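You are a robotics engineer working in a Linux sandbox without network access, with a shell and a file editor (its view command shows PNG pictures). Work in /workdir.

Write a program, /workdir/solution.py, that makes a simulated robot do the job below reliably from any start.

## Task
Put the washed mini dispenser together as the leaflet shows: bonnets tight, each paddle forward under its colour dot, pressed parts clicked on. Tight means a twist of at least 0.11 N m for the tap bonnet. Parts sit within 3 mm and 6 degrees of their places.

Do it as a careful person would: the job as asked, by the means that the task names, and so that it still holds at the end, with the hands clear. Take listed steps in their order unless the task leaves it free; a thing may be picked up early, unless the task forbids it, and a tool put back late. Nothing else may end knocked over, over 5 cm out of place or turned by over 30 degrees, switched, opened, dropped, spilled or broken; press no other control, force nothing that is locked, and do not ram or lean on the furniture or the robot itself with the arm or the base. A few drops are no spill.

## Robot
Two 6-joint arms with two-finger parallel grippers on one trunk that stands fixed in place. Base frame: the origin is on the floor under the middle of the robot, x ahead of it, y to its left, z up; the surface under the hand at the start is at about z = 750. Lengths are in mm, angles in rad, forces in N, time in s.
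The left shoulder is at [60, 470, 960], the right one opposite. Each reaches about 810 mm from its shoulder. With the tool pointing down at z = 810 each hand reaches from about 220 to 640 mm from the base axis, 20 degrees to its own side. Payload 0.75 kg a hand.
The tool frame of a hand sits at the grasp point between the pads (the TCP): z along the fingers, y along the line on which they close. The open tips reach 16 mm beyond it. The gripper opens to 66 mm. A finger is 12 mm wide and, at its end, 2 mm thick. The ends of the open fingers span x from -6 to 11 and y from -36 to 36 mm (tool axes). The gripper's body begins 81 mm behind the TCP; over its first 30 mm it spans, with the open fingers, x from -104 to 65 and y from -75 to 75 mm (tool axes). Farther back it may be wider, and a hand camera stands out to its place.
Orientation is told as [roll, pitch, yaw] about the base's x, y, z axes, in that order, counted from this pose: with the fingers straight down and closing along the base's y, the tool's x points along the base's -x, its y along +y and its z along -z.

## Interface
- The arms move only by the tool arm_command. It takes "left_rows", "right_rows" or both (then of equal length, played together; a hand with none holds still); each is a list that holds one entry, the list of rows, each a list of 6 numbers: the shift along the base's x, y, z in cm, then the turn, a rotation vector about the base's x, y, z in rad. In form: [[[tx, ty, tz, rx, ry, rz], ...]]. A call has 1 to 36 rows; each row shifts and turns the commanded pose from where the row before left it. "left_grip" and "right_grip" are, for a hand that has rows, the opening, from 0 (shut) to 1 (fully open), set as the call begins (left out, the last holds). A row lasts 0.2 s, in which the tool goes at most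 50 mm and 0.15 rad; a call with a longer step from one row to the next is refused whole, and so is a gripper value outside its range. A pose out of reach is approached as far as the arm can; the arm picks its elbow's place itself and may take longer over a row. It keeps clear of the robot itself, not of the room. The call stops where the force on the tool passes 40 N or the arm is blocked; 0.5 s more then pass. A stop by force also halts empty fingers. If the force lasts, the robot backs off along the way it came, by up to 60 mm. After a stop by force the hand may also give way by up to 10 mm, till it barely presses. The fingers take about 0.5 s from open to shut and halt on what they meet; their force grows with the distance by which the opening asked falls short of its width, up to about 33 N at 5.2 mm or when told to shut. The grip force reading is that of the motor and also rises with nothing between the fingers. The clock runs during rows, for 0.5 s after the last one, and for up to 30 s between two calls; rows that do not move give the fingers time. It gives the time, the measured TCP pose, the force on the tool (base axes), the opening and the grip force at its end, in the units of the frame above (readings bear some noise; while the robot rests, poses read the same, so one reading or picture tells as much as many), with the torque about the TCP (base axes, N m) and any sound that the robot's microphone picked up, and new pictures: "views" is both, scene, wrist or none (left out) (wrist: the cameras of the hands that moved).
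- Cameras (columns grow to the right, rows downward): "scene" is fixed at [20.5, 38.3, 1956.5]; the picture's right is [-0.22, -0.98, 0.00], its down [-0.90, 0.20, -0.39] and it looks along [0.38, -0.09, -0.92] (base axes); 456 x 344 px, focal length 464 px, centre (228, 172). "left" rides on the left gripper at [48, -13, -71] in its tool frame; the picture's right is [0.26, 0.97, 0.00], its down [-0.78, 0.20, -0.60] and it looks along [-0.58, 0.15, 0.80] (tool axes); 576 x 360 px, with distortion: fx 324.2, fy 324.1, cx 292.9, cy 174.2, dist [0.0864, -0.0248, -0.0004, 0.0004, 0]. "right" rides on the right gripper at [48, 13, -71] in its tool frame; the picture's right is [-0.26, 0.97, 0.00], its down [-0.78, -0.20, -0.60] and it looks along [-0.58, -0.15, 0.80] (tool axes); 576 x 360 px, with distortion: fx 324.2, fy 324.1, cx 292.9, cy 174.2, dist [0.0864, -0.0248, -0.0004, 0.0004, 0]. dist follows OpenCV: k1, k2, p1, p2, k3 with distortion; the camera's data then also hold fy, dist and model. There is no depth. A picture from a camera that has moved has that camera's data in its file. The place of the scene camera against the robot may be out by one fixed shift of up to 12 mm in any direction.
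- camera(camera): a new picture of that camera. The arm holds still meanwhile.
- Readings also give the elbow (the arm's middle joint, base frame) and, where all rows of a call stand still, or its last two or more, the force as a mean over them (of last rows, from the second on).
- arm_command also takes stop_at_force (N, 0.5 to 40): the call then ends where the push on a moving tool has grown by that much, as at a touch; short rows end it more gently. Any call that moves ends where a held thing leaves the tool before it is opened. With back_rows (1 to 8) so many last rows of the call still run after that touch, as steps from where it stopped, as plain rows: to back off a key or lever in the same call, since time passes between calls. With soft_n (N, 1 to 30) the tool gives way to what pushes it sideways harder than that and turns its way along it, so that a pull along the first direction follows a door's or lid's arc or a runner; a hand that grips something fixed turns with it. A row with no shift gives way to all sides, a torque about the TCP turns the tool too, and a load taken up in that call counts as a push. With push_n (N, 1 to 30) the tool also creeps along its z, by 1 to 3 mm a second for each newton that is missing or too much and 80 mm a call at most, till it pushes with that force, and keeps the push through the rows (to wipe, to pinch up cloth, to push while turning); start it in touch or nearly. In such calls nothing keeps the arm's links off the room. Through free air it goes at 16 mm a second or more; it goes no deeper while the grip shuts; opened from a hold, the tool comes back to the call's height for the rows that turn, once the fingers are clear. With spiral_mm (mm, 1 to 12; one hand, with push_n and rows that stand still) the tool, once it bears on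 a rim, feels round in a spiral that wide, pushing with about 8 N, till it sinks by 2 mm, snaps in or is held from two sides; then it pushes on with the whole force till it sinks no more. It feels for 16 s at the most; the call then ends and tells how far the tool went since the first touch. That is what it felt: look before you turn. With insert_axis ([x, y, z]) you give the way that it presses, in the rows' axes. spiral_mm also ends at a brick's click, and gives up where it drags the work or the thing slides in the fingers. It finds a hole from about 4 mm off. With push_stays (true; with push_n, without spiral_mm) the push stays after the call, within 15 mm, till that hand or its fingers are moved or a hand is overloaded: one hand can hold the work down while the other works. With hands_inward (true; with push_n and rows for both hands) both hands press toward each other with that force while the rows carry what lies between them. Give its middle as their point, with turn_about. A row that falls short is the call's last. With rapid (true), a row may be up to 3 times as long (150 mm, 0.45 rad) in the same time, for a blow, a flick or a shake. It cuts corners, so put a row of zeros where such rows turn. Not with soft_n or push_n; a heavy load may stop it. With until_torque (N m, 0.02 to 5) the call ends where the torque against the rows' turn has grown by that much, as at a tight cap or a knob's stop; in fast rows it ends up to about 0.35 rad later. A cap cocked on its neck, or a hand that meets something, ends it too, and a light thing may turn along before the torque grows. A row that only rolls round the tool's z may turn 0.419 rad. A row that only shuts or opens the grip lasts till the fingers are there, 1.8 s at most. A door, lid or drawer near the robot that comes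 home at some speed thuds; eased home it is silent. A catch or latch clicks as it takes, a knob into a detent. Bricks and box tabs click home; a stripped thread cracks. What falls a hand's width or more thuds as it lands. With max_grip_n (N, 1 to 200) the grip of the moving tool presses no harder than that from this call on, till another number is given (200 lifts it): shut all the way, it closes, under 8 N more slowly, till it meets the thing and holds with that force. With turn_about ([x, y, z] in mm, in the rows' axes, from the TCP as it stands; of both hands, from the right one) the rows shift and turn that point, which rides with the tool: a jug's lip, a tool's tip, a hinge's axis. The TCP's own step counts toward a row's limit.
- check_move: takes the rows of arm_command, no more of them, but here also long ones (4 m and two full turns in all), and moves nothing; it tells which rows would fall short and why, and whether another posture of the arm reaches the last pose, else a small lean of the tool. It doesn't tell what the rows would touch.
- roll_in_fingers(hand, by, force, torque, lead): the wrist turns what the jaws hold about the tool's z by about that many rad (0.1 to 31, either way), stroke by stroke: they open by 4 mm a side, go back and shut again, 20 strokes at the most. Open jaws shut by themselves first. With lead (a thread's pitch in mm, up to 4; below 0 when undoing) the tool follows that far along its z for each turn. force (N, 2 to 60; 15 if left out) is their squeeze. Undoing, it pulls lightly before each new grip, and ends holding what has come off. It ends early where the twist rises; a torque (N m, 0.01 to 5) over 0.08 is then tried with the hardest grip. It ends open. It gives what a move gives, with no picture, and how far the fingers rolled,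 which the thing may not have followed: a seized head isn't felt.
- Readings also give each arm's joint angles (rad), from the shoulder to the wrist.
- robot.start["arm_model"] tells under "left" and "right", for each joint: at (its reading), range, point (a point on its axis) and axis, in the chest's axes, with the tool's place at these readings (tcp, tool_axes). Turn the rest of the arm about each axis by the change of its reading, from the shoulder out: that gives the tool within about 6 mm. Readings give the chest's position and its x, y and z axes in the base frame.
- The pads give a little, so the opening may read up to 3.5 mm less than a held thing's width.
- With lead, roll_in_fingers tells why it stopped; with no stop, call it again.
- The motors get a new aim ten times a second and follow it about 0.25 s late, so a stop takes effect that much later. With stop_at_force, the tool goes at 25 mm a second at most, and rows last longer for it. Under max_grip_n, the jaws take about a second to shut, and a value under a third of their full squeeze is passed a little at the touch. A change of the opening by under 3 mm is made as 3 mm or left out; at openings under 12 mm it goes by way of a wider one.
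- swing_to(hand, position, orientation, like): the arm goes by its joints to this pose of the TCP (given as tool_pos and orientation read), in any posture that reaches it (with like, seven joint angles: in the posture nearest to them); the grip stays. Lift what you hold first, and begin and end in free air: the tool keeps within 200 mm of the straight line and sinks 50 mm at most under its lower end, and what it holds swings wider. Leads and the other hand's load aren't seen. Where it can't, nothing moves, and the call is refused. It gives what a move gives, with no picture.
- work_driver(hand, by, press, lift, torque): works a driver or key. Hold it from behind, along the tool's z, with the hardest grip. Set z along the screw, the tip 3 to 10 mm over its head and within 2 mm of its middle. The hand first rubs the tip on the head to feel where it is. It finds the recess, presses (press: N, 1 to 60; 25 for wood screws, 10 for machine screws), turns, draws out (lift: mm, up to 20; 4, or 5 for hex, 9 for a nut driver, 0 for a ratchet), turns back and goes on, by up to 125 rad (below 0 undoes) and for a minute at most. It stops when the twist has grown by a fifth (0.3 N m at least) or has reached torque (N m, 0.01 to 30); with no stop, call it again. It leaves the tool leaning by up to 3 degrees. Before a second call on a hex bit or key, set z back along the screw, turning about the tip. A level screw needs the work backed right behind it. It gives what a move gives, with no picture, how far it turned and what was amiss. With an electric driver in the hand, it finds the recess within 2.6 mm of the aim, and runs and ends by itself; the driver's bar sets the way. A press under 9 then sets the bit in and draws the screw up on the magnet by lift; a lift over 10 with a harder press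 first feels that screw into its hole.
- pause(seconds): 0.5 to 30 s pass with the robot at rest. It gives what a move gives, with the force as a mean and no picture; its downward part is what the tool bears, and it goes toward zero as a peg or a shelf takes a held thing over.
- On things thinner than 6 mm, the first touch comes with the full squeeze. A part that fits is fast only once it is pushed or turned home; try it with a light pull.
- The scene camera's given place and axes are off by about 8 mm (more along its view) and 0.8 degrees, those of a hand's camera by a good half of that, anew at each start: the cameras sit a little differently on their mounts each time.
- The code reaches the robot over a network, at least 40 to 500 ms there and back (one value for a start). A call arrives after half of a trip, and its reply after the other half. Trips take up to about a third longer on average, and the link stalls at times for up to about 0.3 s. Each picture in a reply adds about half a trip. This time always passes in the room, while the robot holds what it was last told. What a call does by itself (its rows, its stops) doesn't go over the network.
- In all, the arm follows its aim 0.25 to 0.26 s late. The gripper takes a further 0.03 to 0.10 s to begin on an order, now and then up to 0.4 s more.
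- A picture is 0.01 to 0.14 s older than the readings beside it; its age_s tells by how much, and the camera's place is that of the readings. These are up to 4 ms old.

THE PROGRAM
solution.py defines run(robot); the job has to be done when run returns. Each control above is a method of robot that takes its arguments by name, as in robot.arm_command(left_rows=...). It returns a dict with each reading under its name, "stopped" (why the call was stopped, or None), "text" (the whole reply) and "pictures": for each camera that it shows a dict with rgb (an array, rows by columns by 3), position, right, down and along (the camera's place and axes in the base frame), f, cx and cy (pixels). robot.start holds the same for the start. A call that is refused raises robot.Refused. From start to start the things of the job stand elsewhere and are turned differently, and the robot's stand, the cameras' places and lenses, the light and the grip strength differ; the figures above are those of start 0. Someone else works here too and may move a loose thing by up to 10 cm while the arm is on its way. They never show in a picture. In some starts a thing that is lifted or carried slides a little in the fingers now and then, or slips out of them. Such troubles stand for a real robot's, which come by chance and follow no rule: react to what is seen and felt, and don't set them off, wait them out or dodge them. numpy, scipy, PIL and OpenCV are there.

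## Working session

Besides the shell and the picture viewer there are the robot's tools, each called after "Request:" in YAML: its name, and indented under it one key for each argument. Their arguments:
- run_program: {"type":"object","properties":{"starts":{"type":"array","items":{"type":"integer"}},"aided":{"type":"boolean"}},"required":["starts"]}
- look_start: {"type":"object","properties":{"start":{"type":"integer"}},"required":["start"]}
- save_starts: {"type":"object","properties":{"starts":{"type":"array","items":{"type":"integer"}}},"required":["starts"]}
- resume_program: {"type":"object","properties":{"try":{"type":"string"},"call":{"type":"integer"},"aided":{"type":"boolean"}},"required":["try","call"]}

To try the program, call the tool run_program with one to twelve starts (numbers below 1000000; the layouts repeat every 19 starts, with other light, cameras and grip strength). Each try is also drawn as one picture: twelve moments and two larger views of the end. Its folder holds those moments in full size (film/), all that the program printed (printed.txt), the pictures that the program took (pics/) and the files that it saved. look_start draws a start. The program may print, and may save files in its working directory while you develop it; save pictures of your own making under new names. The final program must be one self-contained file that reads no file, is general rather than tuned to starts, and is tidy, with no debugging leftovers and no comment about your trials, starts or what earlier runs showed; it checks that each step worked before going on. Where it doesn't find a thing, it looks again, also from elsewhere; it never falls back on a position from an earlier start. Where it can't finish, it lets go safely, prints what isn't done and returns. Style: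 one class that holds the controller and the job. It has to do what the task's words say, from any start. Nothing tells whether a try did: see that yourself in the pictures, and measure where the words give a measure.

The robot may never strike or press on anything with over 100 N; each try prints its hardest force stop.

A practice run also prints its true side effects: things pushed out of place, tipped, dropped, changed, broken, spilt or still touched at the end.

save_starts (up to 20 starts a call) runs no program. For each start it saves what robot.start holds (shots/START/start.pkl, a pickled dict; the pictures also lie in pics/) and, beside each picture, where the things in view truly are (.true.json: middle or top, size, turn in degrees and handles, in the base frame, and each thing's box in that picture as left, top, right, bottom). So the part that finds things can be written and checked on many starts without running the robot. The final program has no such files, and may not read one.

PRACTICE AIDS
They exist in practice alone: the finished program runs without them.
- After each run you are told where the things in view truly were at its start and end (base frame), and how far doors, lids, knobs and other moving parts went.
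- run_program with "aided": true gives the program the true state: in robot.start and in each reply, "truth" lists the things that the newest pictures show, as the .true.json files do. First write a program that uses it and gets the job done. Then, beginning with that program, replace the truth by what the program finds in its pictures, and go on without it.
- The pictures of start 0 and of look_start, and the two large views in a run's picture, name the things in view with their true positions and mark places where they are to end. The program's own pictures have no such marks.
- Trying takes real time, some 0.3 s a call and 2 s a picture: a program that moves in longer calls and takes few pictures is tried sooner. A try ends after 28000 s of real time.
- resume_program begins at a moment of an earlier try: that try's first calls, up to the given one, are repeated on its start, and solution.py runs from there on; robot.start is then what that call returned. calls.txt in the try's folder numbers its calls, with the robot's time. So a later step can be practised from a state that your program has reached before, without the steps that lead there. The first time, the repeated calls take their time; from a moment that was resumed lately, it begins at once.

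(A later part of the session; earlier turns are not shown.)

```bash
cd /workdir; cat src/c_vis.py src/d_est.py
```

```text
# ---------------------------------------------------------------- pictures

CONTRAST = np.array([[0.33, 0.33, 0.33], [1.0, -1.0, 0.0], [-0.4, -0.4, 0.8]], np.float32)


def prepare(picture):
    """A picture with what the matching needs: smooth colours, their tint and grain, and how they change at two scales."""
    rgb = picture["rgb"].astype(np.float32)
    view = Record(rgb=rgb, smooth=cv2.GaussianBlur(rgb, (0, 0), 0.6), dist=np.array(picture["dist"], float),
                  focal=np.array([picture["f"], picture["fy"]]), centre=np.array([picture["cx"], picture["cy"]]),
                  free=np.zeros(rgb.shape[:2], np.uint8), changes={})
    view.free[3:-3, 3:-3] = 1
    logs = np.log(view.smooth + 10)
    view.tint = logs[..., [0, 2]] - logs[..., [1]]
    view.grain = cv2.GaussianBlur(np.abs(logs - cv2.GaussianBlur(logs, (0, 0), 2.0)).mean(2), (0, 0), 1.5)
    for blur in (1.2, 2.5):
        colours = cv2.GaussianBlur(np.log(rgb + 15), (0, 0), blur) @ CONTRAST.T
        dy, dx = np.gradient(colours * 2.5 * blur, axis=(0, 1))
        view.changes[blur] = np.dstack([(dx * dx - dy * dy).sum(2), 2 * (dx * dy).sum(2)])
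    return view


def project(view, points):
    """Pixels of points given in the camera's frame."""
    flat = points[..., :2] / np.maximum(points[..., 2:], 1.0)
    r2 = np.minimum((flat ** 2).sum(-1, keepdims=True), 2.0)
    return flat * (1 + view.dist[0] * r2 + view.dist[1] * r2 * r2) * view.focal + view.centre


def sight(view, pixel):
    """The direction, in the camera's frame, that a pixel sees."""
    flat = (np.asarray(pixel, float) - view.centre) / view.focal
    for _ in range(5):
        flat = flat + (pixel - project(view, np.r_[flat, 1.0])) / view.focal
    return unit(np.r_[flat, 1.0])


def lookup(image, pixels):
    column = np.clip(pixels[..., 0] + 0.5, 0, image.shape[1] - 1).astype(int)
    return image[np.clip(pixels[..., 1] + 0.5, 0, image.shape[0] - 1).astype(int), column]


def hidden(points, faces, slack=1.2):
    """Which points lie behind one of the triangles; all in the camera's frame."""
    if not len(points):
        return np.zeros(0, bool)
    faces = faces[(np.linalg.det(faces) < -1e-3) & (faces[:, :, 2].max(1) > 1)]
    flat, corners = points[:, :2] / points[:, 2:], faces[:, :, :2] / np.maximum(faces[:, :, 2:], 1e-3)
    faces = faces[((corners.max(1) > flat.min(0)) & (corners.min(1) < flat.max(0))).all(1)]
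    shares = inv(faces.swapaxes(1, 2)).astype(np.float32) @ points.T.astype(np.float32)
    return ((shares.min(1) > -1e-5) & (shares.sum(1) > 1 + slack / norm(points, axis=1))).any(0)


def outline(view, shape, pose, blockers=(), count=300, spacing=3.0, masked=True):
    """Points on the edges of a model that should show, and their directions; pose and result in the camera's frame."""
    start, end, before, after = shape.edges.swapaxes(0, 1)
    toward = inv(pose)[:3, 3] - start
    first, second = (toward * before).sum(1) > 0, (toward * after).sum(1) > 0
    convex = (np.cross(before, after) * (end - start)).sum(1) > 0
    shown = np.where(first == second, first & shape.sharp, convex)
    start, end = carried(pose, start[shown]), carried(pose, end[shown])
    ahead = (start[:, 2] > 20) & (end[:, 2] > 20)
    start, end = start[ahead], end[ahead]
    length = np.r_[0, np.cumsum(np.minimum(norm(project(view, end) - project(view, start), axis=1), 300))]
    spacing = max(spacing, length[-1] / count / 2)
    where = np.interp(np.arange(spacing / 2, length[-1], spacing), length, np.arange(len(length)))
    index = where.astype(int)
    points = start[index] + (where - index)[:, None] * (end - start)[index]
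    keep = lookup(view.free, project(view, points)) >= masked
    keep[keep] = ~hidden(points[keep], np.concatenate([carried(pose, shape.faces), *blockers]))
    return points[keep], unit(end - start)[index][keep]


def across(view, points, directions):
    """Pixels of edge points, and the directions across the edge there."""
    pixels = project(view, points)
    along = unit(project(view, points + 0.1 * directions) - pixels)
    return pixels, along[:, ::-1] * [-1, 1]


def edginess(view, pixels, normals, blur):
    """From 0 to 1, how clearly the picture has an edge of that direction at those pixels."""
    doubled = np.c_[normals[:, 0] ** 2 - normals[:, 1] ** 2, 2 * normals[:, 0] * normals[:, 1]].astype(np.float32)
    change = lookup(view.changes[blur], pixels)
    size = np.sqrt(np.hypot(change[..., 0], change[..., 1])) + 1e-6
    agreement = np.maximum((change * doubled).sum(-1) / size ** 2, 0)
    return np.where(lookup(view.free, pixels) > 0, agreement ** 2 * size / (size + 0.12), 0.12)


def edges_across(view, pixels, normals, reach):
    """For every half pixel along each normal: where exactly an edge lies there, and its contrast, which is 0 for none."""
    steps = np.arange(-reach - 1, reach + 1.01, 0.5)
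    sideways = normals[:, None, None, ::-1] * [-1, 1] * np.array([-1.0, 0.0, 1.0])[:, None]
    line = pixels[:, None] + steps[:, None] * normals[:, None]
    grid = (line[:, :, None] + sideways).reshape(len(pixels), -1, 2).astype(np.float32)
    colours = cv2.remap(view.smooth, grid, None, cv2.INTER_CUBIC).reshape(len(pixels), -1, 3, 3).mean(2)
    contrast = norm((colours[:, 2:] - colours[:, :-2]) @ CONTRAST.T, axis=2) / (colours.mean((1, 2)) + 15)[:, None]
    low, middle, high = contrast[:, :-2], contrast[:, 1:-1], contrast[:, 2:]
    peak = (middle >= low) & (middle >= high) & (lookup(view.free, line[:, 2:-2]) > 0)
    fine = 0.25 * (low - high) / np.minimum(low - 2 * middle + high, -1e-9)
    return steps[2:-2] + np.clip(fine, -0.5, 0.5), middle * peak


def pixel_slopes(view, points, pose):
    """How the pixels of a model's points move with a step of its pose."""
    by_point = np.stack([(project(view, points + 0.01 * axis) - project(view, points)) / 0.01 for axis in np.eye(3)], -1)
    return np.concatenate([by_point, np.cross((points - pose[:3, 3])[:, None], by_point)], -1)


def refine(view, shape, guess, doubt, blockers, step, reach, rivals=0):
    """Draws a model's outline onto the edges within reach of it; see match.

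    Rivals start some pixels off, in case it lies on the wrong one of two close edges.
    """
    pose, prior = nudged(guess, step), inv(doubt)
    points, directions = outline(view, shape, pose, blockers)
    if len(points) < 12:
        return None
    pixels, normals = across(view, points, directions)
    gaps, contrasts = edges_across(view, pixels, normals, reach + 6 * bool(rivals))
    rows = np.einsum("ni,nij->nj", normals, pixel_slopes(view, points, pose))
    scatter = np.linalg.cholesky(inv(prior / 3 + rows.T @ rows / len(rows) / 1.2 ** 2))
    tries = step + np.r_[np.zeros((1, 6)), np.random.default_rng(0).normal(size=(rivals, 6))] @ scatter.T
    targets, each = gaps + (rows @ step)[:, None], np.arange(len(rows))
    for _ in range(4 if rivals else 1):
        off = (targets - (tries @ rows.T)[..., None]) / (0.7 * reach)
        nearest = (np.log(contrasts + 1e-30) - off ** 2).argmax(2)
        target, contrast = targets[each, nearest], contrasts[each, nearest]
        trust = contrast ** 2 / (contrast ** 2 + 0.04 ** 2) * min(1.0, 60 / len(points)) / 0.6 ** 2
        for _ in range(4):
            weighted = rows.T * (trust / (1 + ((target - tries @ rows.T) / (0.3 * reach)) ** 2))[:, None]
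            covers = inv(prior + weighted @ rows)
            tries = (covers @ (weighted @ target[..., None]))[..., 0]
    share = np.mean((np.abs(target - tries @ rows.T) < 1.0) & (contrast > 0.02), axis=1)
    surprise = np.sqrt((tries @ prior * tries).sum(1))
    merit = share - 0.008 * surprise ** 2
    best = merit.argmax()
    return Record(step=tries[best], cover=covers[best], count=len(rows), share=share[best], surprise=surprise[best], merit=merit[best])


def match(view, shape, guess, doubt, blockers=()):
    """Fits a model to the picture, from a guess of its pose in the camera's frame and that guess's covariance.

    Gives the step from the guess, its covariance, and the share of the outline that the picture bears out.
    """
    step, random, root = np.zeros(6), np.random.default_rng(0), np.linalg.cholesky(doubt)
    points, directions = outline(view, shape, guess, blockers, count=150)
    if len(points) < 12:
        return None
    pixels, normals = across(view, points, directions)
    moves = pixel_slopes(view, points, guess) @ root
    spread, tries = np.sqrt(np.median((moves ** 2).sum((1, 2)))), np.zeros((1, 6))
    for width in (w for w in (1.3, 0.5, 0.25, 0.12, 0.06) if w * spread > 0.7):
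        tries = np.vstack([tries, tries[random.integers(len(tries), size=1500)] + width * random.normal(size=(1500, 6))])
        places = pixels + (tries @ moves.reshape(-1, 6).T).reshape(len(tries), -1, 2)
        merit = edginess(view, places, normals, 2.5 if width * spread > 3 else 1.2).mean(1)
        tries = tries[np.argsort(0.004 * (tries ** 2).sum(1) - merit)[:12]]
        step = root @ tries[0]
    fits = [Record(step=step)]
    for reach, rivals in ((4.0, 0), (3.0, 0), (2.0, 0), (1.5, 0), (2.0, 80), (2.0, 0), (1.5, 0)):
        if rivals and not 0.4 < fits[-1].share < 0.9:
            break
        fits.append(refine(view, shape, guess, doubt, blockers, fits[-1].step, reach, rivals))
        if fits[-1] is None:
            return None
    return fits[-1] if fits[-1].merit > fits[4].merit + 0.02 else fits[4]


# ---------------------------------------------------------------- the controller and the job

ARM_DOUBT = np.r_[np.array([1.2, 0.7, 0.5, 2.5, 1.8, 2.2]) * DEG, 7, 7, 3]
WOBBLE = np.r_[[0.5] * 3, [0.12 * DEG] * 3]  # what the arm's error model leaves over; it changes with the posture
MOUNT_DOUBT = np.r_[[4.0] * 3, [0.5 * DEG] * 3]


def doubts(xy, z, tilt, yaw):
    return np.array([xy, xy, z, tilt * DEG, tilt * DEG, yaw * DEG])


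class Assembler:
    def __init__(self, robot):
        self.robot, self.reply, self.fast = robot, robot.start, False
        self.state, self.cover, self.things = np.zeros(0), np.zeros((0, 0)), []
        self.left, self.right = self.add_arm("left"), self.add_arm("right")
        self.dispenser = self.add_thing("dispenser", dispenser_model())
        self.surroundings = self.add_thing("surroundings", surroundings_model())
        names = [*KINDS, "plunger", "spring", "bonnet"]
        self.parts = [self.add_thing(name, KINDS[name].shape, KINDS[name]) for name in sorted(names, key=names.index)]
        self.spare = self.add_unknowns(doubts(0.1, 0.1, 0.05, 0.05))

    # ------------------------------------------------------------ the filter

    def add_unknowns(self, doubt):
        index = len(self.state) + np.arange(len(doubt))
        self.state, self.cover = np.pad(self.state, (0, len(doubt))), np.pad(self.cover, (0, len(doubt)))
        self.cover[index, index] = np.square(doubt)
        return index

    def add_arm(self, name):
        arm = Record(number=name, name=name, parent=None, anchor=None, index=self.add_unknowns(np.r_[ARM_DOUBT, 3, 3, 3, WOBBLE[3:]]),
                     joints=self.read_joints(name), width=self.reply[name + "_gripper_width"])
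        self.state[arm.index[8]] = -4.0  # the arms hang a little lower than they read
        arm.white = np.zeros(2)
        self.restart(arm, 1.0)
        picture = self.reply["pictures"][name]
        axes = Rotation.from_matrix(np.array([picture["right"], picture["down"], picture["along"]]).T).as_rotvec()
        arm.camera = Record(parent=arm, index=self.add_unknowns(MOUNT_DOUBT),
                            anchor=inv(forward(arm.joints)[0]) @ frame(picture["position"] - SHOULDER[name], axes))
        return arm

    def add_thing(self, name, shape, kind=None):
        thing = Record(number=len(self.things), name=name, shape=shape, kind=kind, parent=None, anchor=None, hint=None,
                       index=self.add_unknowns(np.ones(6)))
        self.things.append(thing)
        return thing

    def other(self, arm):
        return self.left if arm is self.right else self.right

    def read_joints(self, name):
        """The six angles that move; those of the left arm are read as in a mirror."""
        return np.delete(self.reply[name + "_joint angles"], 2) * ([-1, 1, 1, -1, 1, -1] if name == "left" else 1)

    def put(self, thing, pose, doubt, parent=None):
        """Starts a thing's estimate anew, at a pose in its parent's frame."""
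        thing.anchor, thing.parent = pose, parent
        self.state[thing.index] = self.cover[thing.index] = self.cover[:, thing.index] = 0
        self.loosen(thing, doubt)

    def loosen(self, thing, doubt):
        """Adds to the doubt of a thing's pose: one figure for each axis, or rows of steps that it may have taken."""
        steps = np.diag(doubt) if np.ndim(doubt) == 1 else doubt
        self.cover[np.ix_(thing.index, thing.index)] += steps.T @ steps

    def note_joints(self, arm, joints):
        """Takes a new reading; the farther the arm went, the less is known of its wobble."""
        went, index = norm(joints - arm.joints), arm.index[9:]
        kept = np.exp(-went / 0.5 - min(went / 0.02, 0.15))
        self.state[index] *= kept
        self.cover[index] *= kept
        self.cover[:, index] *= kept
        self.cover[index, index] += (1 - kept ** 2) * WOBBLE ** 2
        arm.joints = joints

    def where(self, thing, state=None):
        """The true pose of an arm's tool, a camera or a thing."""
        own = (self.state if state is None else state)[thing.index]
        if thing.anchor is None:
            return nudged(forward(thing.joints + own[:6])[0], own[9:] + np.r_[SHOULDER[thing.name] + own[6:9], 0, 0, 0])
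        pose = nudged(thing.anchor, own)
        return pose if thing.parent is None else self.where(thing.parent, state) @ pose

    def seen_from(self, camera, thing):
        """A thing's pose in a camera's frame, and how that changes with the filter's state."""
        index, links = set(), [camera, thing]
        for link in links:
            index.update(link.index)
            links += [link.parent] if link.parent else []
        index = sorted(index)

        def relative(values):
            state = self.state.copy()
            state[index] = values
            return inv(self.where(camera, state)) @ self.where(thing, state)

        pose, jacobian = relative(self.state[index]), np.zeros((6, len(self.state)))
        jacobian[:, index] = slopes(lambda values: step_to(pose, relative(values)), self.state[index])
        return pose, jacobian

    def learn(self, view, thing, fitter):
        """Lets the fitter correct a thing's expected pose in a picture, and spreads that over the filter's state."""
        guess, jacobian = self.seen_from(view.arm.camera, thing)
        doubt = jacobian @ self.cover @ jacobian.T + np.diag(doubts(0.03, 0.03, 0.02, 0.02) ** 2)
        fit = fitter(guess, doubt)
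        if fit:
            gain = self.cover @ jacobian.T @ inv(doubt)
            change = gain @ fit.step
            self.state += change
            self.state += gain @ step_to(inv(self.where(view.arm.camera)) @ self.where(thing), nudged(guess, fit.step))
            self.cover += np.diag((0.03 * change) ** 2) - gain @ (doubt - fit.cover) @ gain.T
            self.cover = (self.cover + self.cover.T) / 2
        return fit

    def observe(self, view, thing, least=0.55):
        """The match of a thing where it is expected, or None; with it, its estimate and the arm's get better."""
        def fitter(guess, doubt):
            fit = self.last_fit = match(view, thing.shape, guess, doubt, self.blockers(view, thing))
            if fit and fit.share > least and fit.surprise < 6 and self.grain_fits(view, thing, nudged(guess, fit.step)):
                return fit
        return self.learn(view, thing, fitter)

    @staticmethod
    def grain_fits(view, thing, pose):
        """Tells the coils of a spring from smooth things with a like outline."""
        return not thing.kind or lookup(view.grain, project(view, carried(pose, thing.kind.probes))).mean() > 0.6 * thing.kind.grain

    def track(self, view, thing, doubt, least=0.55):
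        """Whether a thing shows that may have moved by up to about that much."""
        before, best = (self.state, self.cover), (0.0, self.state, self.cover)
        for rank, share in enumerate((0.06, 0.3, 1.0)):
            self.state, self.cover = (values.copy() for values in before)
            self.loosen(thing, share * doubt)
            fit = self.observe(view, thing, least)
            merit = fit.merit - 0.55 * rank / np.sqrt(fit.count) if fit else 0
            if merit > best[0]:
                best = merit, self.state, self.cover
            if best[0] > 0.8:
                break
        merit, self.state, self.cover = best
        return merit > 0

    def blockers(self, view, but):
        if but.parent is view.arm:
            return []
        into = inv(self.where(view.arm.camera))
        return [carried(into @ self.where(thing), thing.shape.faces) for thing in self.things
                if thing not in (but, self.surroundings) and thing.anchor is not None]

    # ------------------------------------------------------------ looking

    def take_view(self, arm):
        view = prepare(self.reply["pictures"][arm.name])
        view.arm = arm
        return view

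    def snap(self, arm, grip=None):
        self.send(arm, np.zeros((1, 6)), grip, views="wrist")
        view = self.take_view(arm)
        self.mask_fingers(view)
        return view

    def mask_fingers(self, view):
        into = inv(self.where(view.arm.camera)) @ self.where(view.arm)
        for side in (1, -1):
            corners = carried(into, finger(view.arm.width, side, 0.8).faces).reshape(-1, 3)
            cv2.fillConvexPoly(view.free, cv2.convexHull(project(view, corners[corners[:, 2] > 3]).astype(np.int32)), 0)

    def calibrate_camera(self, view):
        """The fingers in a picture tell how the camera sits on the hand."""
        fingers = Record(kind=None, parent=view.arm, anchor=np.eye(4), index=self.spare, shape=finger_edges(view.arm.width))
        return self.observe(view, fingers)
```

```bash
cd /workdir; cat src/e_mov.py
```

```text
    # ------------------------------------------------------------ moving

    def joints_for(self, arm, poses):
        """The joint readings at which the tool truly has this pose, or these."""
        own = self.state[arm.index]
        return inverse(frame(-SHOULDER[arm.name] - own[6:9] - own[9:12]) @ poses) - own[:6]

    def send(self, arm, steps, grip=None, **options):
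        """One call of the arm, with its readings taken in."""
        options[arm.name + "_rows"] = [(np.array(steps) * [0.1, 0.1, 0.1, 1, 1, 1]).tolist()]
        if grip is not None:
            options[arm.name + "_grip"] = grip / 66
        self.reply = self.robot.arm_command(**options)
        self.note_joints(arm, self.read_joints(arm.name))
        arm.width = self.reply[arm.name + "_gripper_width"]
        self.fast = self.fast or any(sound in self.reply.get("heard", "") for sound in ("snap", "click"))
        if self.reply["stopped"]:
            self.restart(arm, 2.5)
        return not self.reply["stopped"]

    @staticmethod
    def restart(arm, doubt):
        """The command is now about where the arm is."""
        arm.aim, arm.trend, arm.aim_cover = command(arm.joints), np.zeros(6), np.diag((doubt * AIM_DOUBT) ** 2)

    @staticmethod
    def adapt(arm, trend):
        """Joints that have just slid freely, each its way, tell where the commanded pose truly is."""
        def aim(change):
            return inverse(frame(change[:3]) @ forward(arm.aim)[0] @ frame(turn=change[3:]))

        rows, slid = slopes(aim, np.zeros(6)), trend != 0
        cover = arm.aim_cover + np.diag((0.06 * AIM_DOUBT) ** 2)
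        gain = cover @ rows[slid].T @ inv(rows[slid] @ cover @ rows[slid].T + np.diag(SLIP[slid] ** 2))
        arm.aim = aim(gain @ np.clip(command(arm.joints, trend) - arm.aim, -0.06, 0.06)[slid])
        arm.aim_cover = cover - gain @ rows[slid] @ cover

    def drive(self, arm, aims, pace=32.0, rest=2, wait=0, **options):
        """Commands the joints through these rows of angles, easing into the last. False if it was stopped."""
        steps = [np.zeros(6)] * wait
        for first, last in zip([arm.aim, *aims], aims):
            poses = forward(np.linspace(first, last, 9))[0]
            shift, turn = 8 * np.max([norm(step_to(a, b).reshape(2, 3), axis=1) for a, b in zip(poses, poses[1:])], axis=0)
            span = shift + 60 * turn
            count = int(max(span / pace, max(turn, norm(last - first)) / 0.135)) + 1
            shares = np.linspace(0, 1, count + 1)
            if last is aims[-1] and span > 6:
                shares = np.r_[shares[:-1], 1 - np.array([0.4, 0.12, 0]) / count]
            poses = forward(first + shares[:, None] * (last - first))[0]
            steps += [step_to(a, b) for a, b in zip(poses, poses[1:])]
        steps, arm.aim = steps + [np.zeros(6)] * rest, aims[-1]
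        return all(self.send(arm, steps[at:at + 36], **options) for at in range(0, len(steps), 36))

    def follow(self, arm, path, force=None, **options):
        """Goes through rows of joint angles, each joint commanded ahead by its friction. False if it was stopped.

        A force tells that the fingertips are in touch, and how they are to push on the way.
        """
        aims, before, went = [], arm.joints, np.zeros(6)
        for joints in path:
            trend = np.where(np.abs(joints - before) > 0.4 * SLIP, np.sign(joints - before), 0)
            push = 0 if force is None else self.leverage(arm, joints, PINCH).T @ force / STIFFNESS
            if (trend != arm.trend)[1:3].any():
                aims.append(command(before, 0.7 * trend) + push)
            aims.append(command(joints, trend) + push)
            went = np.where(trend == arm.trend, went, 0) + np.abs(joints - before)
            before, arm.trend = joints, trend
        arrived = self.drive(arm, aims, **options)
        if arrived and force is None:
            self.adapt(arm, arm.trend * (went > 3 * SLIP))
        return arrived

    def relax(self, arm):
        """Takes the push off the tool, and leaves it where it is."""
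        arm.trend = np.zeros(6)
        return self.drive(arm, [command(arm.joints)], pace=8.0, rest=1)

    def leverage(self, arm, joints, point):
        """How a point of the tool shifts with each joint."""
        return slopes(lambda q: carried(forward(q)[0], point), joints + self.state[arm.index[:6]])

    def above(self, arm, tool, point, height):
        """The joint angles from which steering a point of the tool down that far gives this pose."""
        return self.lifted(arm, self.joints_for(arm, tool), point, height)

    def lifted(self, arm, joints, point, height):
        """These joint angles, with a point of the tool taken straight up by the shoulder and the wrist."""
        joints, count = joints.copy(), int(height / 12) + 1
        for _ in range(count):
            joints[FINE] += np.linalg.solve(self.leverage(arm, joints, point)[:, FINE], height / count * UP)
        return joints

    def steer(self, arm, point, place, force=None, **options):
        """Aims a point of the tool at a place near by and no higher; in touch, to push with that force there.

        It turns few joints, as each of them sticks and slips by about a millimetre.
        """
        lever, error = self.leverage(arm, arm.joints, point), place - carried(self.where(arm), point)
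        for used in ([1, 3, 4], FINE):
            change = np.zeros(6)
            change[used] = np.linalg.solve(lever[:, used], error)
            if change[1] < 1e-3:
                change[1], change[used[1:]] = 0, np.linalg.solve(lever[:2, used[1:]], error[:2])
            if abs(change[3]) < 0.009:
                break
        change = np.clip(change, -0.12, 0.12) * (np.abs(change) > [1e-3, 0, 0, 2.6e-3, 2.6e-3, 0])
        before, trend = arm.joints, np.sign(change)
        trend[1] = 1 if change[1] or force is not None else 0.4
        change[3:5] = trend[3:5] * np.maximum(np.abs(change[3:5]) - 1.7e-3, 2.6e-3)
        aim = command(before + change, trend) + (0 if force is None else lever.T @ force / STIFFNESS)
        ready = arm.aim.copy()
        ready[1] = min(aim[1], command(before, 0.6)[1])
        aims, arm.trend = [ready, aim] if ready[1] > arm.aim[1] + 0.004 else [aim], trend
        arrived = self.drive(arm, aims, **{"pace": 3.0, **options})
        if arrived and force is None:
            self.adapt(arm, np.sign(arm.joints - before) * (np.abs(arm.joints - before) > 2.5e-3))
        return arrived

    def settle(self, arm, point, place, within=0.65, tries=5):
        """Steers through free air till the point is over the place; gives how far to the side it still is."""
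        for attempt in range(tries + 1):
            error = place - carried(self.where(arm), point)
            if (norm(error[:2]) < within and error[2] > -1.5) or attempt == tries or norm(error) > 50:
                return norm(error[:2])
            self.steer(arm, point, place)

    def grip(self, arm, width, **options):
        return self.send(arm, np.zeros((1, 6)), grip=width, **options)

    # ------------------------------------------------------------ planning

    def obstacles(self, arm, but=()):
        """All that the arm has to keep off, as a tree of points."""
        points = [carried(self.where(thing), thing.shape.points) for thing in self.things
                  if thing.anchor is not None and thing.parent is not arm and thing not in but]
        if self.other(arm) not in but:
            points.append(carried(self.where(self.other(arm)), PALM_POINTS))
        return cKDTree(np.vstack(points), balanced_tree=False)

    def clearances(self, arm, joints, tree, width, load=None):
        """For each row of joint angles, the room to spare round the arm and its load; negative where out of reach."""
        own = self.state[arm.index]
        base = SHOULDER[arm.name] + own[6:9]
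        tools, elbows = forward(joints + own[:6])
        body = hand_points(width)
        points = np.vstack([body, carried(arm.camera.anchor, CAMERA_POINTS)])
        gaps = np.interp(points[:, 2], [-80, -10], [4.0, 1.5])
        if load is not None:
            points, gaps = np.vstack([points, load]), np.r_[gaps, np.zeros(len(load))]
        points = carried(tools, points) + base
        wrists = tools[:, :3, 3] - HAND * tools[:, :3, 2]
        forearms = np.linspace(elbows, wrists, 8).swapaxes(0, 1) + base
        trunk = points[..., 0] + np.maximum(points[..., 2] - 800, 0) - np.where(np.arange(len(gaps)) < len(body), 218, 170)
        room = np.min([tree.query(points, distance_upper_bound=25)[0], points[..., 2] - TABLE, trunk], axis=0) - gaps
        room = np.minimum(room.min(1), tree.query(forearms, distance_upper_bound=70)[0].min(1) - 50)
        return np.where(((joints > JOINT_LOW) & (joints < JOINT_HIGH)).all(1), np.minimum(room, 20), -99)

    def load_of(self, arm):
        held = [thing for thing in self.things if thing.parent is arm]
        if held:
            points = held[0].shape.points
            return carried(inv(self.where(arm)) @ self.where(held[0]), points[::len(points) // 500 + 1])

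    def route(self, arm, goal):
        """A short and clear way by the joints to these joint angles, and the least room at its corners; or None."""
        tree, load, ends = self.obstacles(arm), self.load_of(arm), np.array([arm.joints, goal])

        def lengths(a, b):
            return norm((a[:, None] - b) * [550, 550, 350, 120, 200, 60], axis=2)

        def room(joints):
            return self.clearances(arm, np.clip(joints, JOINT_LOW + 1e-3, JOINT_HIGH - 1e-3), tree, arm.width, load)

        def lack(joints):
            """By how much the room falls short of a margin, which is less near the ends; infinite where it won't do."""
            there, need = room(joints), np.minimum((spare - 1 + 0.1 * lengths(joints, ends)).min(1), 15)
            return np.where(there >= np.minimum(need - 3, 0.3 * need), np.maximum(need - there, 0), np.inf)

        spare, corners = room(ends), []
        for joints in ends:
            tool = forward(joints)[0]
            radial = spun(heading(tool[:3, 3]))[:3, :3]
            corners += [inverse(frame(radial @ shift) @ tool) for shift in product((30, -15, -55, -130), (0, 90, -90), (15, 50, 115, 210, 320))]
            corners += [self.lifted(arm, joints, PINCH, height) for height in (20, 45, 90, 140)]
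        corners = np.clip(corners, JOINT_LOW + 0.03, JOINT_HIGH - 0.03)
        nodes = np.vstack([ends, corners[(lack(corners) < 7) & (np.abs(corners[:, 3]) < 1.3)]])
        length = lengths(nodes, nodes)
        cost, tested = 1.15 * length + 60, np.zeros(length.shape, bool)
        for _ in range(500):
            way, toward = [0], dijkstra(cost, indices=1, return_predecessors=True)[1]
            if toward[0] < 0:
                break
            while way[-1] != 1:
                way.append(toward[way[-1]])
            legs = [leg for leg in zip(way, way[1:]) if not tested[leg]]
            if not legs:
                self.log('route', _, len(way), round(sum(cost[leg] - length[leg] for leg in zip(way, way[1:]))), spare)
                return list(nodes[way[1:]]), min([20, *room(nodes[way])[1:-1]])
            a, b = min(legs, key=lambda leg: length[leg])
            steps = np.linspace(nodes[a], nodes[b], int(length[a, b] / 18) + 3)
            short = lack(steps)
            cost[a, b] = cost[b, a] = length[a, b] + 30 + 25 * short.max()
            tested[a, b] = tested[b, a] = True
            if short.max() > 5:  # other legs that pass near the same place are likely no better
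                apart = lengths(nodes, steps[short == short.max()])
                detour = (apart[:, None] + apart).min(2) - length
                cost += ~tested * (detour * (detour + 2 * length) < 70 ** 2) * 60
        self.log('route NONE', _, spare)
        return None

    def travel(self, arm, goal, **options):
        way = self.route(arm, goal)
        return way is not None and self.follow(arm, way[0], pace=np.clip(2.2 * way[1], 12, 32), **options)

    def glide(self, arm, goal, **options):
        """Takes the tool to a pose along a straight line."""
        here = self.where(arm)
        step = step_to(here, goal)
        shares = np.linspace(0, 1, int(max(norm(step[:3]) / 20, norm(step[3:]) / 0.1)) + 2)
        path = self.joints_for(arm, np.array([nudged(here, share * step) for share in shares]))
        return self.follow(arm, np.clip(path[1:] - path[0] + arm.joints, JOINT_LOW - 0.1, JOINT_HIGH + 0.03), **options)

    def viewpoint(self, arm, target, distance, slope, azimuth, low=0.15):
        """The tool pose from which the camera sees the target between the open fingers, low by that share."""
        mount = inv(self.where(arm)) @ self.where(arm.camera)
        ray = mount[:3, :3] @ unit(np.array([0.05 if arm is self.left else -0.05, -low, 1.0]))
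        tool = tool_axes(azimuth, 0) @ spun(np.arctan2(ray[1], -ray[0]))
        tool = frame(turn=np.cross(UP, spun(azimuth)[:3, 0]) * (slope - np.arcsin(ray[2]))) @ tool
        tool[:3, 3] = target - tool[:3, :3] @ (mount[:3, 3] + distance * ray)
        return tool

    def look(self, arm, target, distance, slope, swing=0.0, low=0.15):
        """A picture of a place from about that far, that steep, and swung that far from the shoulder's side; or None."""
        azimuth, tree = heading(target - SHOULDER[arm.name]) + swing, self.obstacles(arm)
        changes = sorted(product((0, 25, 50, 90, 140), (0, -8, 8, -16, -26), (0, 15, -15, 35, -35)),
                         key=lambda c: c[0] / 3 + abs(c[1]) + abs(c[2]) / 2)
        poses = [self.viewpoint(arm, target, distance + more, slope + steeper * DEG, azimuth + aside * DEG, low)
                 for more, steeper, aside in changes]
        for joints in self.joints_for(arm, np.array(poses)):
            if self.clearances(arm, joints[None], tree, arm.width, self.load_of(arm))[0] > 12 and self.travel(arm, joints):
                return self.snap(arm)
        return None

    def park(self, arm):
        joints = self.joints_for(arm, frame((300, 450 * np.sign(SHOULDER[arm.name][1]), 1080)) @ tool_axes(0, 0.2))
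        return norm(joints - arm.joints) < 0.2 or self.travel(arm, joints)
```

```bash
cd /workdir; cat src/f_fnd.py
```

```text
    # ------------------------------------------------------------ finding things

    def on_level(self, view, pixel, height):
        """Where a pixel's line of sight meets a level."""
        camera = self.where(view.arm.camera)
        ray = camera[:3, :3] @ sight(view, pixel)
        return camera[:3, 3] + ray * (height - camera[2, 3]) / min(ray[2], -0.02)

    def spot_dispenser(self, view):
        """Looks for the red dot with the blue dot beside it, and for the rest of the dispenser round them."""
        dots, blobs = np.array(list(DOTS.values())), []
        for strength in (view.tint[..., 0], view.tint[..., 1] - view.tint[..., 0]):
            _, _, stats, centres = cv2.connectedComponentsWithStats(np.uint8(strength > 0.4) & view.free)
            blobs.append(centres[(stats[:, 4] > 25) & (stats[:, 4] < 1200)])
        for pixels in product(*blobs):
            red, blue = (self.on_level(view, pixel, TABLE + dots[0, 2]) for pixel in pixels)
            yaw = heading(red - blue) - np.pi / 2
            if abs(norm(red - blue) / norm(dots[0] - dots[1]) - 1) > 0.3 or abs(yaw) > 0.8:
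                continue

            def through_dots(guess, doubt):
                points = carried(guess, dots)
                rows = pixel_slopes(view, points, guess).reshape(4, 6)
                cover = inv(inv(doubt) + rows.T @ rows)
                return Record(step=cover @ rows.T @ (pixels - project(view, points)).ravel(), cover=cover)

            before = self.state.copy(), self.cover.copy()
            self.put(self.dispenser, frame((red + blue) / 2, yaw * UP) @ frame(-dots.mean(0)), doubts(60, 0.01, 0.01, 15))
            self.learn(view, self.dispenser, through_dots)
            if self.observe(view, self.dispenser, least=0.75):
                return True
            (self.state, self.cover), self.dispenser.anchor = before, None
        return False

    def find_dispenser(self, arm):
        for y, azimuth in ((-75, 0), (-75, -0.3), (-75, 0.3), (-220, 0), (40, 0)):
            pose = self.viewpoint(arm, np.array([200, y, 1150]), 0, 35 * DEG, azimuth, low=0.3)
            if self.travel(arm, self.joints_for(arm, pose)) and self.spot_dispenser(self.snap(arm)):
                return True
        return False

    def calibrate(self, arm, swings):
        """Pictures of the dispenser from several postures tell the arm's errors."""
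        seen = 0
        for spot, distance, slope, swing in swings:
            view = self.look(arm, carried(self.where(self.dispenser), spot), distance, slope * DEG, swing * DEG)
            if view is not None and self.observe(view, self.dispenser):
                bright = view.tint[view.smooth[..., 1] > np.median(view.smooth[..., 1])]
                seen += 1
                arm.white += (np.median(bright, axis=0) - arm.white) / seen
        return seen

    def likeness(self, view, part, pixels):
        """From 0 to 1, how well the picture has the part's colour at those pixels."""
        off = norm(lookup(view.tint, pixels) - view.arm.white - part.kind.tint, axis=-1)
        grainy = np.minimum(lookup(view.grain, pixels) / part.kind.grain, 1) * lookup(view.free, pixels)
        return grainy * np.exp(-0.5 * (off / (0.09 + 0.25 * norm(part.kind.tint))) ** 2)

    def sightings(self, view, part):
        """Free places on the table where the picture has the part's colour and outline, the likeliest first."""
        shape, camera, floor = part.shape, self.where(view.arm.camera), TRAY_FLOOR + part.kind.floor
        into, size = inv(camera), (shape.high - shape.low)[:2].min()
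        spacing = np.clip(size / 9, 2.0, 5.0)
        places = np.mgrid[-400:400:spacing, -400:400:spacing, 0:1].reshape(3, -1).T + [*camera[:2, 3], floor]
        seen = carried(into, places)
        places = places[(seen[:, 2] > 40) & (norm(seen, axis=1) < 270 + 4 * size)
                        & (lookup(view.free, project(view, seen)) > 0)]
        taken = np.vstack([carried(self.where(thing), thing.shape.points) for thing in self.things
                           if thing is not part and thing.anchor is not None and thing.parent is None])
        places = places[np.isinf(cKDTree(taken).query(places + 8 * UP, distance_upper_bound=9)[0])]
        found = []
        for yaw in np.arange(0, 360 / part.kind.turns, 9) if part.kind.turns else [0]:
            rest = spun(yaw * DEG)
            probes = carried(into, places[:, None] + carried(rest, part.kind.probes))
            colour = self.likeness(view, part, project(view, probes)).mean(1)
            spots, colour = places[colour > 0.4], colour[colour > 0.4]
            cells = np.unique(np.round(spots / 90), axis=0, return_inverse=True)[1].ravel()
            for group, fitting in ((spots[cells == cell], colour[cells == cell]) for cell in set(cells)):
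                middle = group.mean(0)
                points, directions = outline(view, shape, into @ frame(middle) @ rest, count=25, masked=False)
                pixels = project(view, points + ((group - middle) @ into[:3, :3].T)[:, None])
                merit = edginess(view, pixels, across(view, points, directions)[1], 2.5 if size > 22 else 1.2).mean(1)
                merit *= np.sqrt(fitting)
                found += [(merit[best], frame(group[best]) @ rest) for best in np.argsort(-merit)[:40]]
        chosen = []
        for merit, pose in sorted(found, key=lambda item: -item[0]):
            if merit > 0.15 and all(norm(pose[:3, 3] - other[:3, 3]) > 10 for other in chosen) and len(chosen) < 4:
                chosen.append(pose)
        return chosen

    def search(self, view, part):
        """Whether the part is anywhere in the picture; if so, its estimate starts anew there."""
        doubt = doubts(4, 1.5, 2, 7 if part.kind.turns else 0.1)
        best, into = (0.7 if part.name == "spring" else 0.8, None), inv(self.where(view.arm.camera))
        for pose in self.sightings(view, part):
            axes = np.kron(np.eye(2), into[:3, :3])
            fit = match(view, part.shape, into @ pose, axes @ np.diag(doubt ** 2) @ axes.T, self.blockers(view, part))
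            whole = len(outline(view, part.shape, into @ pose, masked=False)[0])
            self.last_fit = fit
            if fit and fit.count > 0.7 * whole:
                seen = nudged(into @ pose, fit.step)
                colour = self.likeness(view, part, project(view, carried(seen, part.kind.probes))).mean()
                best = max(best, (fit.share - max(0.65 - colour, 0), inv(into) @ seen), key=lambda found: found[0])
        if best[1] is None:
            return False
        self.put(part, frame((*best[1][:2, 3], TRAY_FLOOR + part.kind.floor)) @ spun(heading(best[1][:2, 0])), doubt)
        if not self.observe(view, part):
            self.forget(part)
        return part.anchor is not None

    def survey(self, arm, spots, parts):
        """Looks at one spot after another till all these parts are found."""
        for spot in spots:
            if all(part.anchor is not None for part in parts):
                break
            view = self.look(arm, spot, 250, 62 * DEG)
            if view is not None:
                for part in self.review(view, self.loose()):
                    self.forget(part)
                for part in parts:
                    if part.anchor is None:
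                        self.search(view, part)
        return all(part.anchor is not None for part in parts)

    def shown(self, view, thing):
        """The share of a thing's outline that should show in a picture."""
        pose = inv(self.where(view.arm.camera)) @ self.where(thing)
        whole = outline(view, thing.shape, pose, masked=False)[0]
        return len(outline(view, thing.shape, pose, self.blockers(view, thing))[0]) / max(len(whole), 25)

    def review(self, view, things):
        """Corrects the estimates of those things that show well; gives the ones that aren't where they were."""
        return [thing for thing in things
                if thing.anchor is not None and self.shown(view, thing) > 0.6 and not self.observe(view, thing)]

    def loose(self):
        return [part for part in self.parts if part.parent is None]

    def forget(self, part):
        """The part isn't where it was thought to be; that place is the first to look at."""
        part.hint = np.r_[self.where(part)[:2, 3], TRAY_FLOOR]
        part.anchor, part.parent, part.shape = None, None, part.kind.shape

    def locate(self, part):
        """Looks for a part where it last was, then all over the trays and the table before the dispenser."""
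        first = self.left if part in self.parts[:4] else self.right
        spots = [(arm, carried(self.where(self.surroundings), spot)) for arm in (first, self.other(first)) for spot in SPOTS[arm.name]]
        if part.hint is not None:
            near = self.left if part.hint[1] > 130 else self.right
            spots = [(near, part.hint + [x, y, 0]) for x, y in ((0, 0), (-50, -60), (-50, 60), (60, 0))] + spots
        for arm, spot in spots:
            if part.anchor is None and self.park(self.other(arm)):
                self.survey(arm, [spot], [part])
        return self.park(self.left) and part.anchor is not None

    def check_dispenser(self, view, base=None, but=None):
        """Corrects the estimates of the dispenser, which may have been nudged, and of the parts on it.

        A base is a part that counts even where little of it shows.
        """
        self.track(view, self.dispenser, doubts(5, 0, 0, 1.5), least=0.7)
        for part in self.parts:
            if part is not but and part.parent not in (None, self.left, self.right) and (part is base or self.shown(view, part) > 0.6):
                self.observe(view, part)
```

```bash
cd /workdir; cat src/g_hnd.py
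```

```text
    # ------------------------------------------------------------ handling parts

    def merits(self, arm, tools, width, tree):
        """How well the arm can take each of these tool poses; minus infinity where it can't."""
        joints = self.joints_for(arm, tools)
        merit = np.full(len(tools), -np.inf)
        able = ((joints > WORK_LOW) & (joints < WORK_HIGH)).all(1)
        if able.any():
            q, room = joints[able], self.clearances(arm, joints[able], tree, width)
            merit[able] = np.where(room > -1, np.minimum(room, 4) - np.maximum([1.1, 0.75] - q[:, [2, 4]], 0) @ [8, 12]
                                   - 1.0 * np.abs(q[:, 3]) - 0.7 * np.abs(q[:, 5]), -np.inf)
        return merit

    def resting(self, part):
        """A loose part's pose, set level."""
        pose = self.where(part)
        return frame(carried(pose, part.kind.hold)) @ spun(heading(pose[:2, 0])) @ frame(-part.kind.hold)

    def plan(self, arm, part, start, goal):
        """The best way to take a part from one pose to another: the tool's pose at the start, and its merit."""
        kind, tree = part.kind, self.obstacles(arm, but=[part])
        azimuths = [-90 * DEG, 90 * DEG] if part.name == "pan" else np.arange(-60, 61, 20) * DEG if kind.turns == 1 else [0]
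        spins = np.array([spun(angle) for angle in np.linspace(0, 2 * np.pi, kind.turns or 24, endpoint=False)])
        starts, ends = start @ spins, goal @ spins
        own = part.shape.points[(norm(part.shape.points - kind.hold, axis=1) > 17) & (part.shape.points[:, 2] > kind.hold[2] - 3)]
        around = cKDTree(np.vstack([tree.data, carried(start, own)]), balanced_tree=False)
        best = Record(merit=-np.inf, log=None)
        for azimuth, lean in product(azimuths, LEANS):
            grasp = frame(kind.hold) @ tool_axes(azimuth, lean) @ frame(-PINCH)
            there = self.merits(arm, ends @ grasp, kind.width + 7, tree)
            if there.max() > -np.inf:
                here = self.merits(arm, starts @ grasp, opening(part), around)
                merit = here.max() + there.max() - 3 * lean
                if merit > best.merit:
                    best = Record(merit=merit, arm=arm, tool=starts[here.argmax()] @ grasp, spin=spins[here.argmax()])
                    best.log = f'lean {lean / DEG:.0f} here {here.max():.1f} there {there.max():.1f} q {self.joints_for(arm, ends[there.argmax()] @ grasp)}'
        self.log('plan', arm.name, part.name, best.log)
        return best

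    def holds(self, arm, part):
        return -4.5 < arm.width - part.kind.width < 2.5

    def inspect(self, view, part):
        """Whether the held part shows in the fingers, where it may have slid down or swung about the pads."""
        lever = self.foot(view.arm, part) - PINCH
        slides = np.c_[np.vstack([5 * self.where(view.arm)[2, :3], np.diag([1.5, 0.3, 1.5])]), np.zeros((4, 3))]
        swings = [np.r_[np.cross(axis, lever), axis] for axis in np.diag([3, 10, 3]) * DEG]
        return self.holds(view.arm, part) and self.track(view, part, np.vstack([slides, swings]))

    def take(self, part, plan):
        """Picks a part up. False, with the hand empty and clear, if the part wasn't there or didn't stay."""
        arm, offset = plan.arm, inv(self.resting(part)) @ plan.tool
        near = self.joints_for(arm, np.array([raised(plan.tool @ frame(-back * UP), up) for back, up in ((32, 14), (10, 30), (0, 22))]))
        if not self.travel(arm, near[np.minimum(self.clearances(arm, near, self.obstacles(arm), 66), 3).argmax()], grip=66):
            return False
        view = self.snap(arm)
        if not self.observe(view, part):
            self.forget(part)
            return False
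        self.review(view, [other for other in self.loose() if other is not part])
        tool = self.resting(part) @ offset
        self.follow(arm, [self.above(arm, tool, PINCH, 16)], grip=opening(part), pace=12.0)
        self.steer(arm, PINCH, carried(tool, PINCH) + 2 * UP)
        self.settle(arm, PINCH, carried(tool, PINCH), within=1.0, tries=2)
        self.log('at grasp', step_to(self.where(arm), tool) * DG)
        self.grip(arm, 0, max_grip_n=SQUEEZE.get(part.name, 200))
        self.log('width', arm.width, self.reply[arm.name + '_grip_force'])
        if not self.holds(arm, part):
            self.withdraw(arm, opening(part))
            self.forget(part)
            return False
        held = inv(self.where(arm)) @ self.where(part) @ plan.spin
        if not part.kind.turns:
            held = held @ spun(heading(held[1, :2]) - np.pi / 2)
        part.shape = part.kind.pinched
        held[1, 3] -= carried(held, part.kind.hold)[1]
        self.put(part, held, np.r_[1.0, 0.5, 0.7, np.array([1.5, 1, 1.5]) * DEG], arm)
        self.follow(arm, [self.lifted(arm, arm.joints, PINCH, 35)], pace=10.0)
        return self.inspect(self.snap(arm), part)

    def withdraw(self, arm, width):
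        """Opens the fingers that far, and draws them up and back."""
        self.grip(arm, width)
        self.glide(arm, raised(self.where(arm) @ frame((0, 0, -15)), 22), pace=10.0)

    def release(self, arm, part, base=None):
        """Lets go of a part where it stands, on the table or on that thing, and has a look at it."""
        self.relax(arm)
        pose = self.resting(part) if base is None else inv(self.where(base)) @ self.resting(part)
        part.shape = part.kind.shape
        self.put(part, pose, doubts(1.5, 3, 2, 2 if part.kind.turns else 0.1), base)
        self.withdraw(arm, part.kind.width + 14)
        return self.confirm(arm, part)

    def confirm(self, arm, part):
        """Whether a part is about where it was left; a second look is taken from farther off."""
        view = self.snap(arm, grip=66)
        for attempt in range(2):
            if attempt:
                view = self.look(arm, carried(self.where(part), part.kind.hold), 200, 55 * DEG)
            if view is not None:
                if part.parent is not None:
                    self.check_dispenser(view, but=part)
                if self.track(view, part, attempt * doubts(5, 5, 4, 4)) if attempt else self.observe(view, part):
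                    return True
        self.forget(part)
        return False

    def foot(self, arm, part):
        """The held part's origin, in the tool's frame."""
        return (inv(self.where(arm)) @ self.where(part))[:3, 3]

    def tool_for(self, arm, part, pose):
        """The tool's pose that gives the held part this pose."""
        return pose @ inv(self.where(part)) @ self.where(arm)

    def best_spin(self, arm, part, pose):
        """Of the turns in which the held part looks the same, the one in which the arm can best set it there; or None."""
        spins = np.array([spun(angle) for angle in np.linspace(0, 2 * np.pi, part.kind.turns or 36, endpoint=False)])
        merit = self.merits(arm, self.tool_for(arm, part, pose @ spins), part.kind.width + 4, self.obstacles(arm))
        self.log('spin merit', merit.max())
        return spins[merit.argmax()] if merit.max() > -np.inf else None

    def set_down(self, arm, part, pose):
        """Sets the held part on the table."""
        spin = self.best_spin(arm, part, pose)
        if spin is None or not self.travel(arm, self.above(arm, self.tool_for(arm, part, pose @ spin), self.foot(arm, part), 20)):
            return False
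        for height, force in ((4, 0), (-3, 2)):
            self.steer(arm, self.foot(arm, part), pose[:3, 3] + height * UP, -force * UP)
            self.state_of('set', arm, part, pose @ spin)
        return self.release(arm, part)

    def best_tool(self, arm, spot, point, width, but=(), before=(0, 0, 0)):
        """The best tool pose that has this point of the tool at a spot, and just before that far from it; or None."""
        toward = heading(spot - SHOULDER[arm.name])
        tools = np.array([frame(spot) @ tool_axes(toward + swing, lean) @ frame(-point)
                          for lean, swing in product(LEANS, np.arange(-60, 61, 15) * DEG)])
        tree = self.obstacles(arm, but)
        merit = np.minimum(*(self.merits(arm, poses, width, tree) for poses in (tools, frame(before) @ tools))) + 2 * np.abs(tools[:, 2, 2])
        self.log('tool merit', merit.max(), self.joints_for(arm, tools[merit.argmax()]), np.arccos(-tools[merit.argmax()][2, 2]) / DEG)
        return tools[merit.argmax()] if merit.max() > -np.inf else None

    def spare_spot(self, part, yaw=0.0):
        """A free place on the table before the dispenser and between the trays, where both arms reach."""
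        table, points = self.where(self.surroundings), carried(spun(yaw), part.shape.points[::5])
        taken = [carried(self.where(thing), thing.shape.points) for thing in self.things
                 if thing is not part and thing.anchor is not None]
        tree = cKDTree(np.vstack([*taken, carried(table, TRAYS)]), balanced_tree=False)

        def drawback(spot):
            place, room = carried(table, spot), tree.query(carried(table, points + spot), distance_upper_bound=40)[0].min()
            left, right = (norm((place - shoulder)[:2]) for shoulder in SHOULDER.values())
            cramped = 3 * max(-195 - spot[0], 0) + 3 * max(300 - place[0], 0)
            return max(left - 30, right) + cramped - 2 * min(room, 30) - 100 * min(room, 7)

        spot = min(product(range(-220, -149, 5), range(-60, 111, 10), [0]), key=drawback)
        self.log('spot', part.name, spot, round(tree.query(carried(table, points + spot))[0].min()))
        return table @ frame(spot, yaw * UP)

    def free_hand(self, arm, spot=None):
        """Sets down what the hand still holds, or notes that it is gone."""
        for part in (part for part in self.parts if part.parent is arm):
            if self.holds(arm, part):
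                self.set_down(arm, part, self.spare_spot(part) if spot is None else spot)
            else:
                self.forget(part)

    def relay(self, part, goal, direct):
        """Sets a part down where the right hand can take it to its goal with more than that merit. False if it can't."""
        spots = [self.spare_spot(part, yaw * DEG) for yaw in ((-10, 0, 15, 30) if part.kind.turns else [0])]
        merit, spot = max(((self.plan(self.right, part, spot, goal).merit, spot) for spot in spots), key=lambda pair: pair[0])
        plan = max((self.plan(arm, part, self.resting(part), spot) for arm in (self.left, self.right)), key=lambda plan: plan.merit)
        if merit <= direct + 3 or plan.merit == -np.inf or not self.park(self.other(plan.arm)):
            return False
        self.take(part, plan)
        self.free_hand(plan.arm, spot)
        self.park(self.left)
        return True

    def shift(self, arm, way):
        """Slides the dispenser that far over the table, by its blue tap."""
        def spot():
            return carried(self.where(self.dispenser), TAPS["blue"] - 11 * UP)

        tool = self.best_tool(arm, spot(), PINCH, 42)
        if tool is None or not self.travel(arm, self.above(arm, tool, PINCH, 30), grip=42):
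            return
        self.check_dispenser(self.snap(arm))
        self.settle(arm, PINCH, spot(), within=1.5, tries=3)
        self.grip(arm, 0, max_grip_n=200)
        start = self.where(arm)
        for _ in range(3):
            left = (start[:3, 3] + way - self.where(arm)[:3, 3]) @ unit(way)
            if left > 3:
                self.glide(arm, frame(way) @ start, force=10 * unit(way), pace=4.0)
                self.state_of(f'shift {step_to(start, self.where(arm)) * DG} {self.true("mini disp")}', arm)
        self.relax(arm)
        went = step_to(start, self.where(arm))[:3] * [1, 1, 0]
        self.put(self.dispenser, frame(went) @ self.where(self.dispenser), doubts(5, 0.01, 0.01, 3))
        self.withdraw(arm, 46)
        self.calibrate(arm, VIEWS["right"][:3])
```

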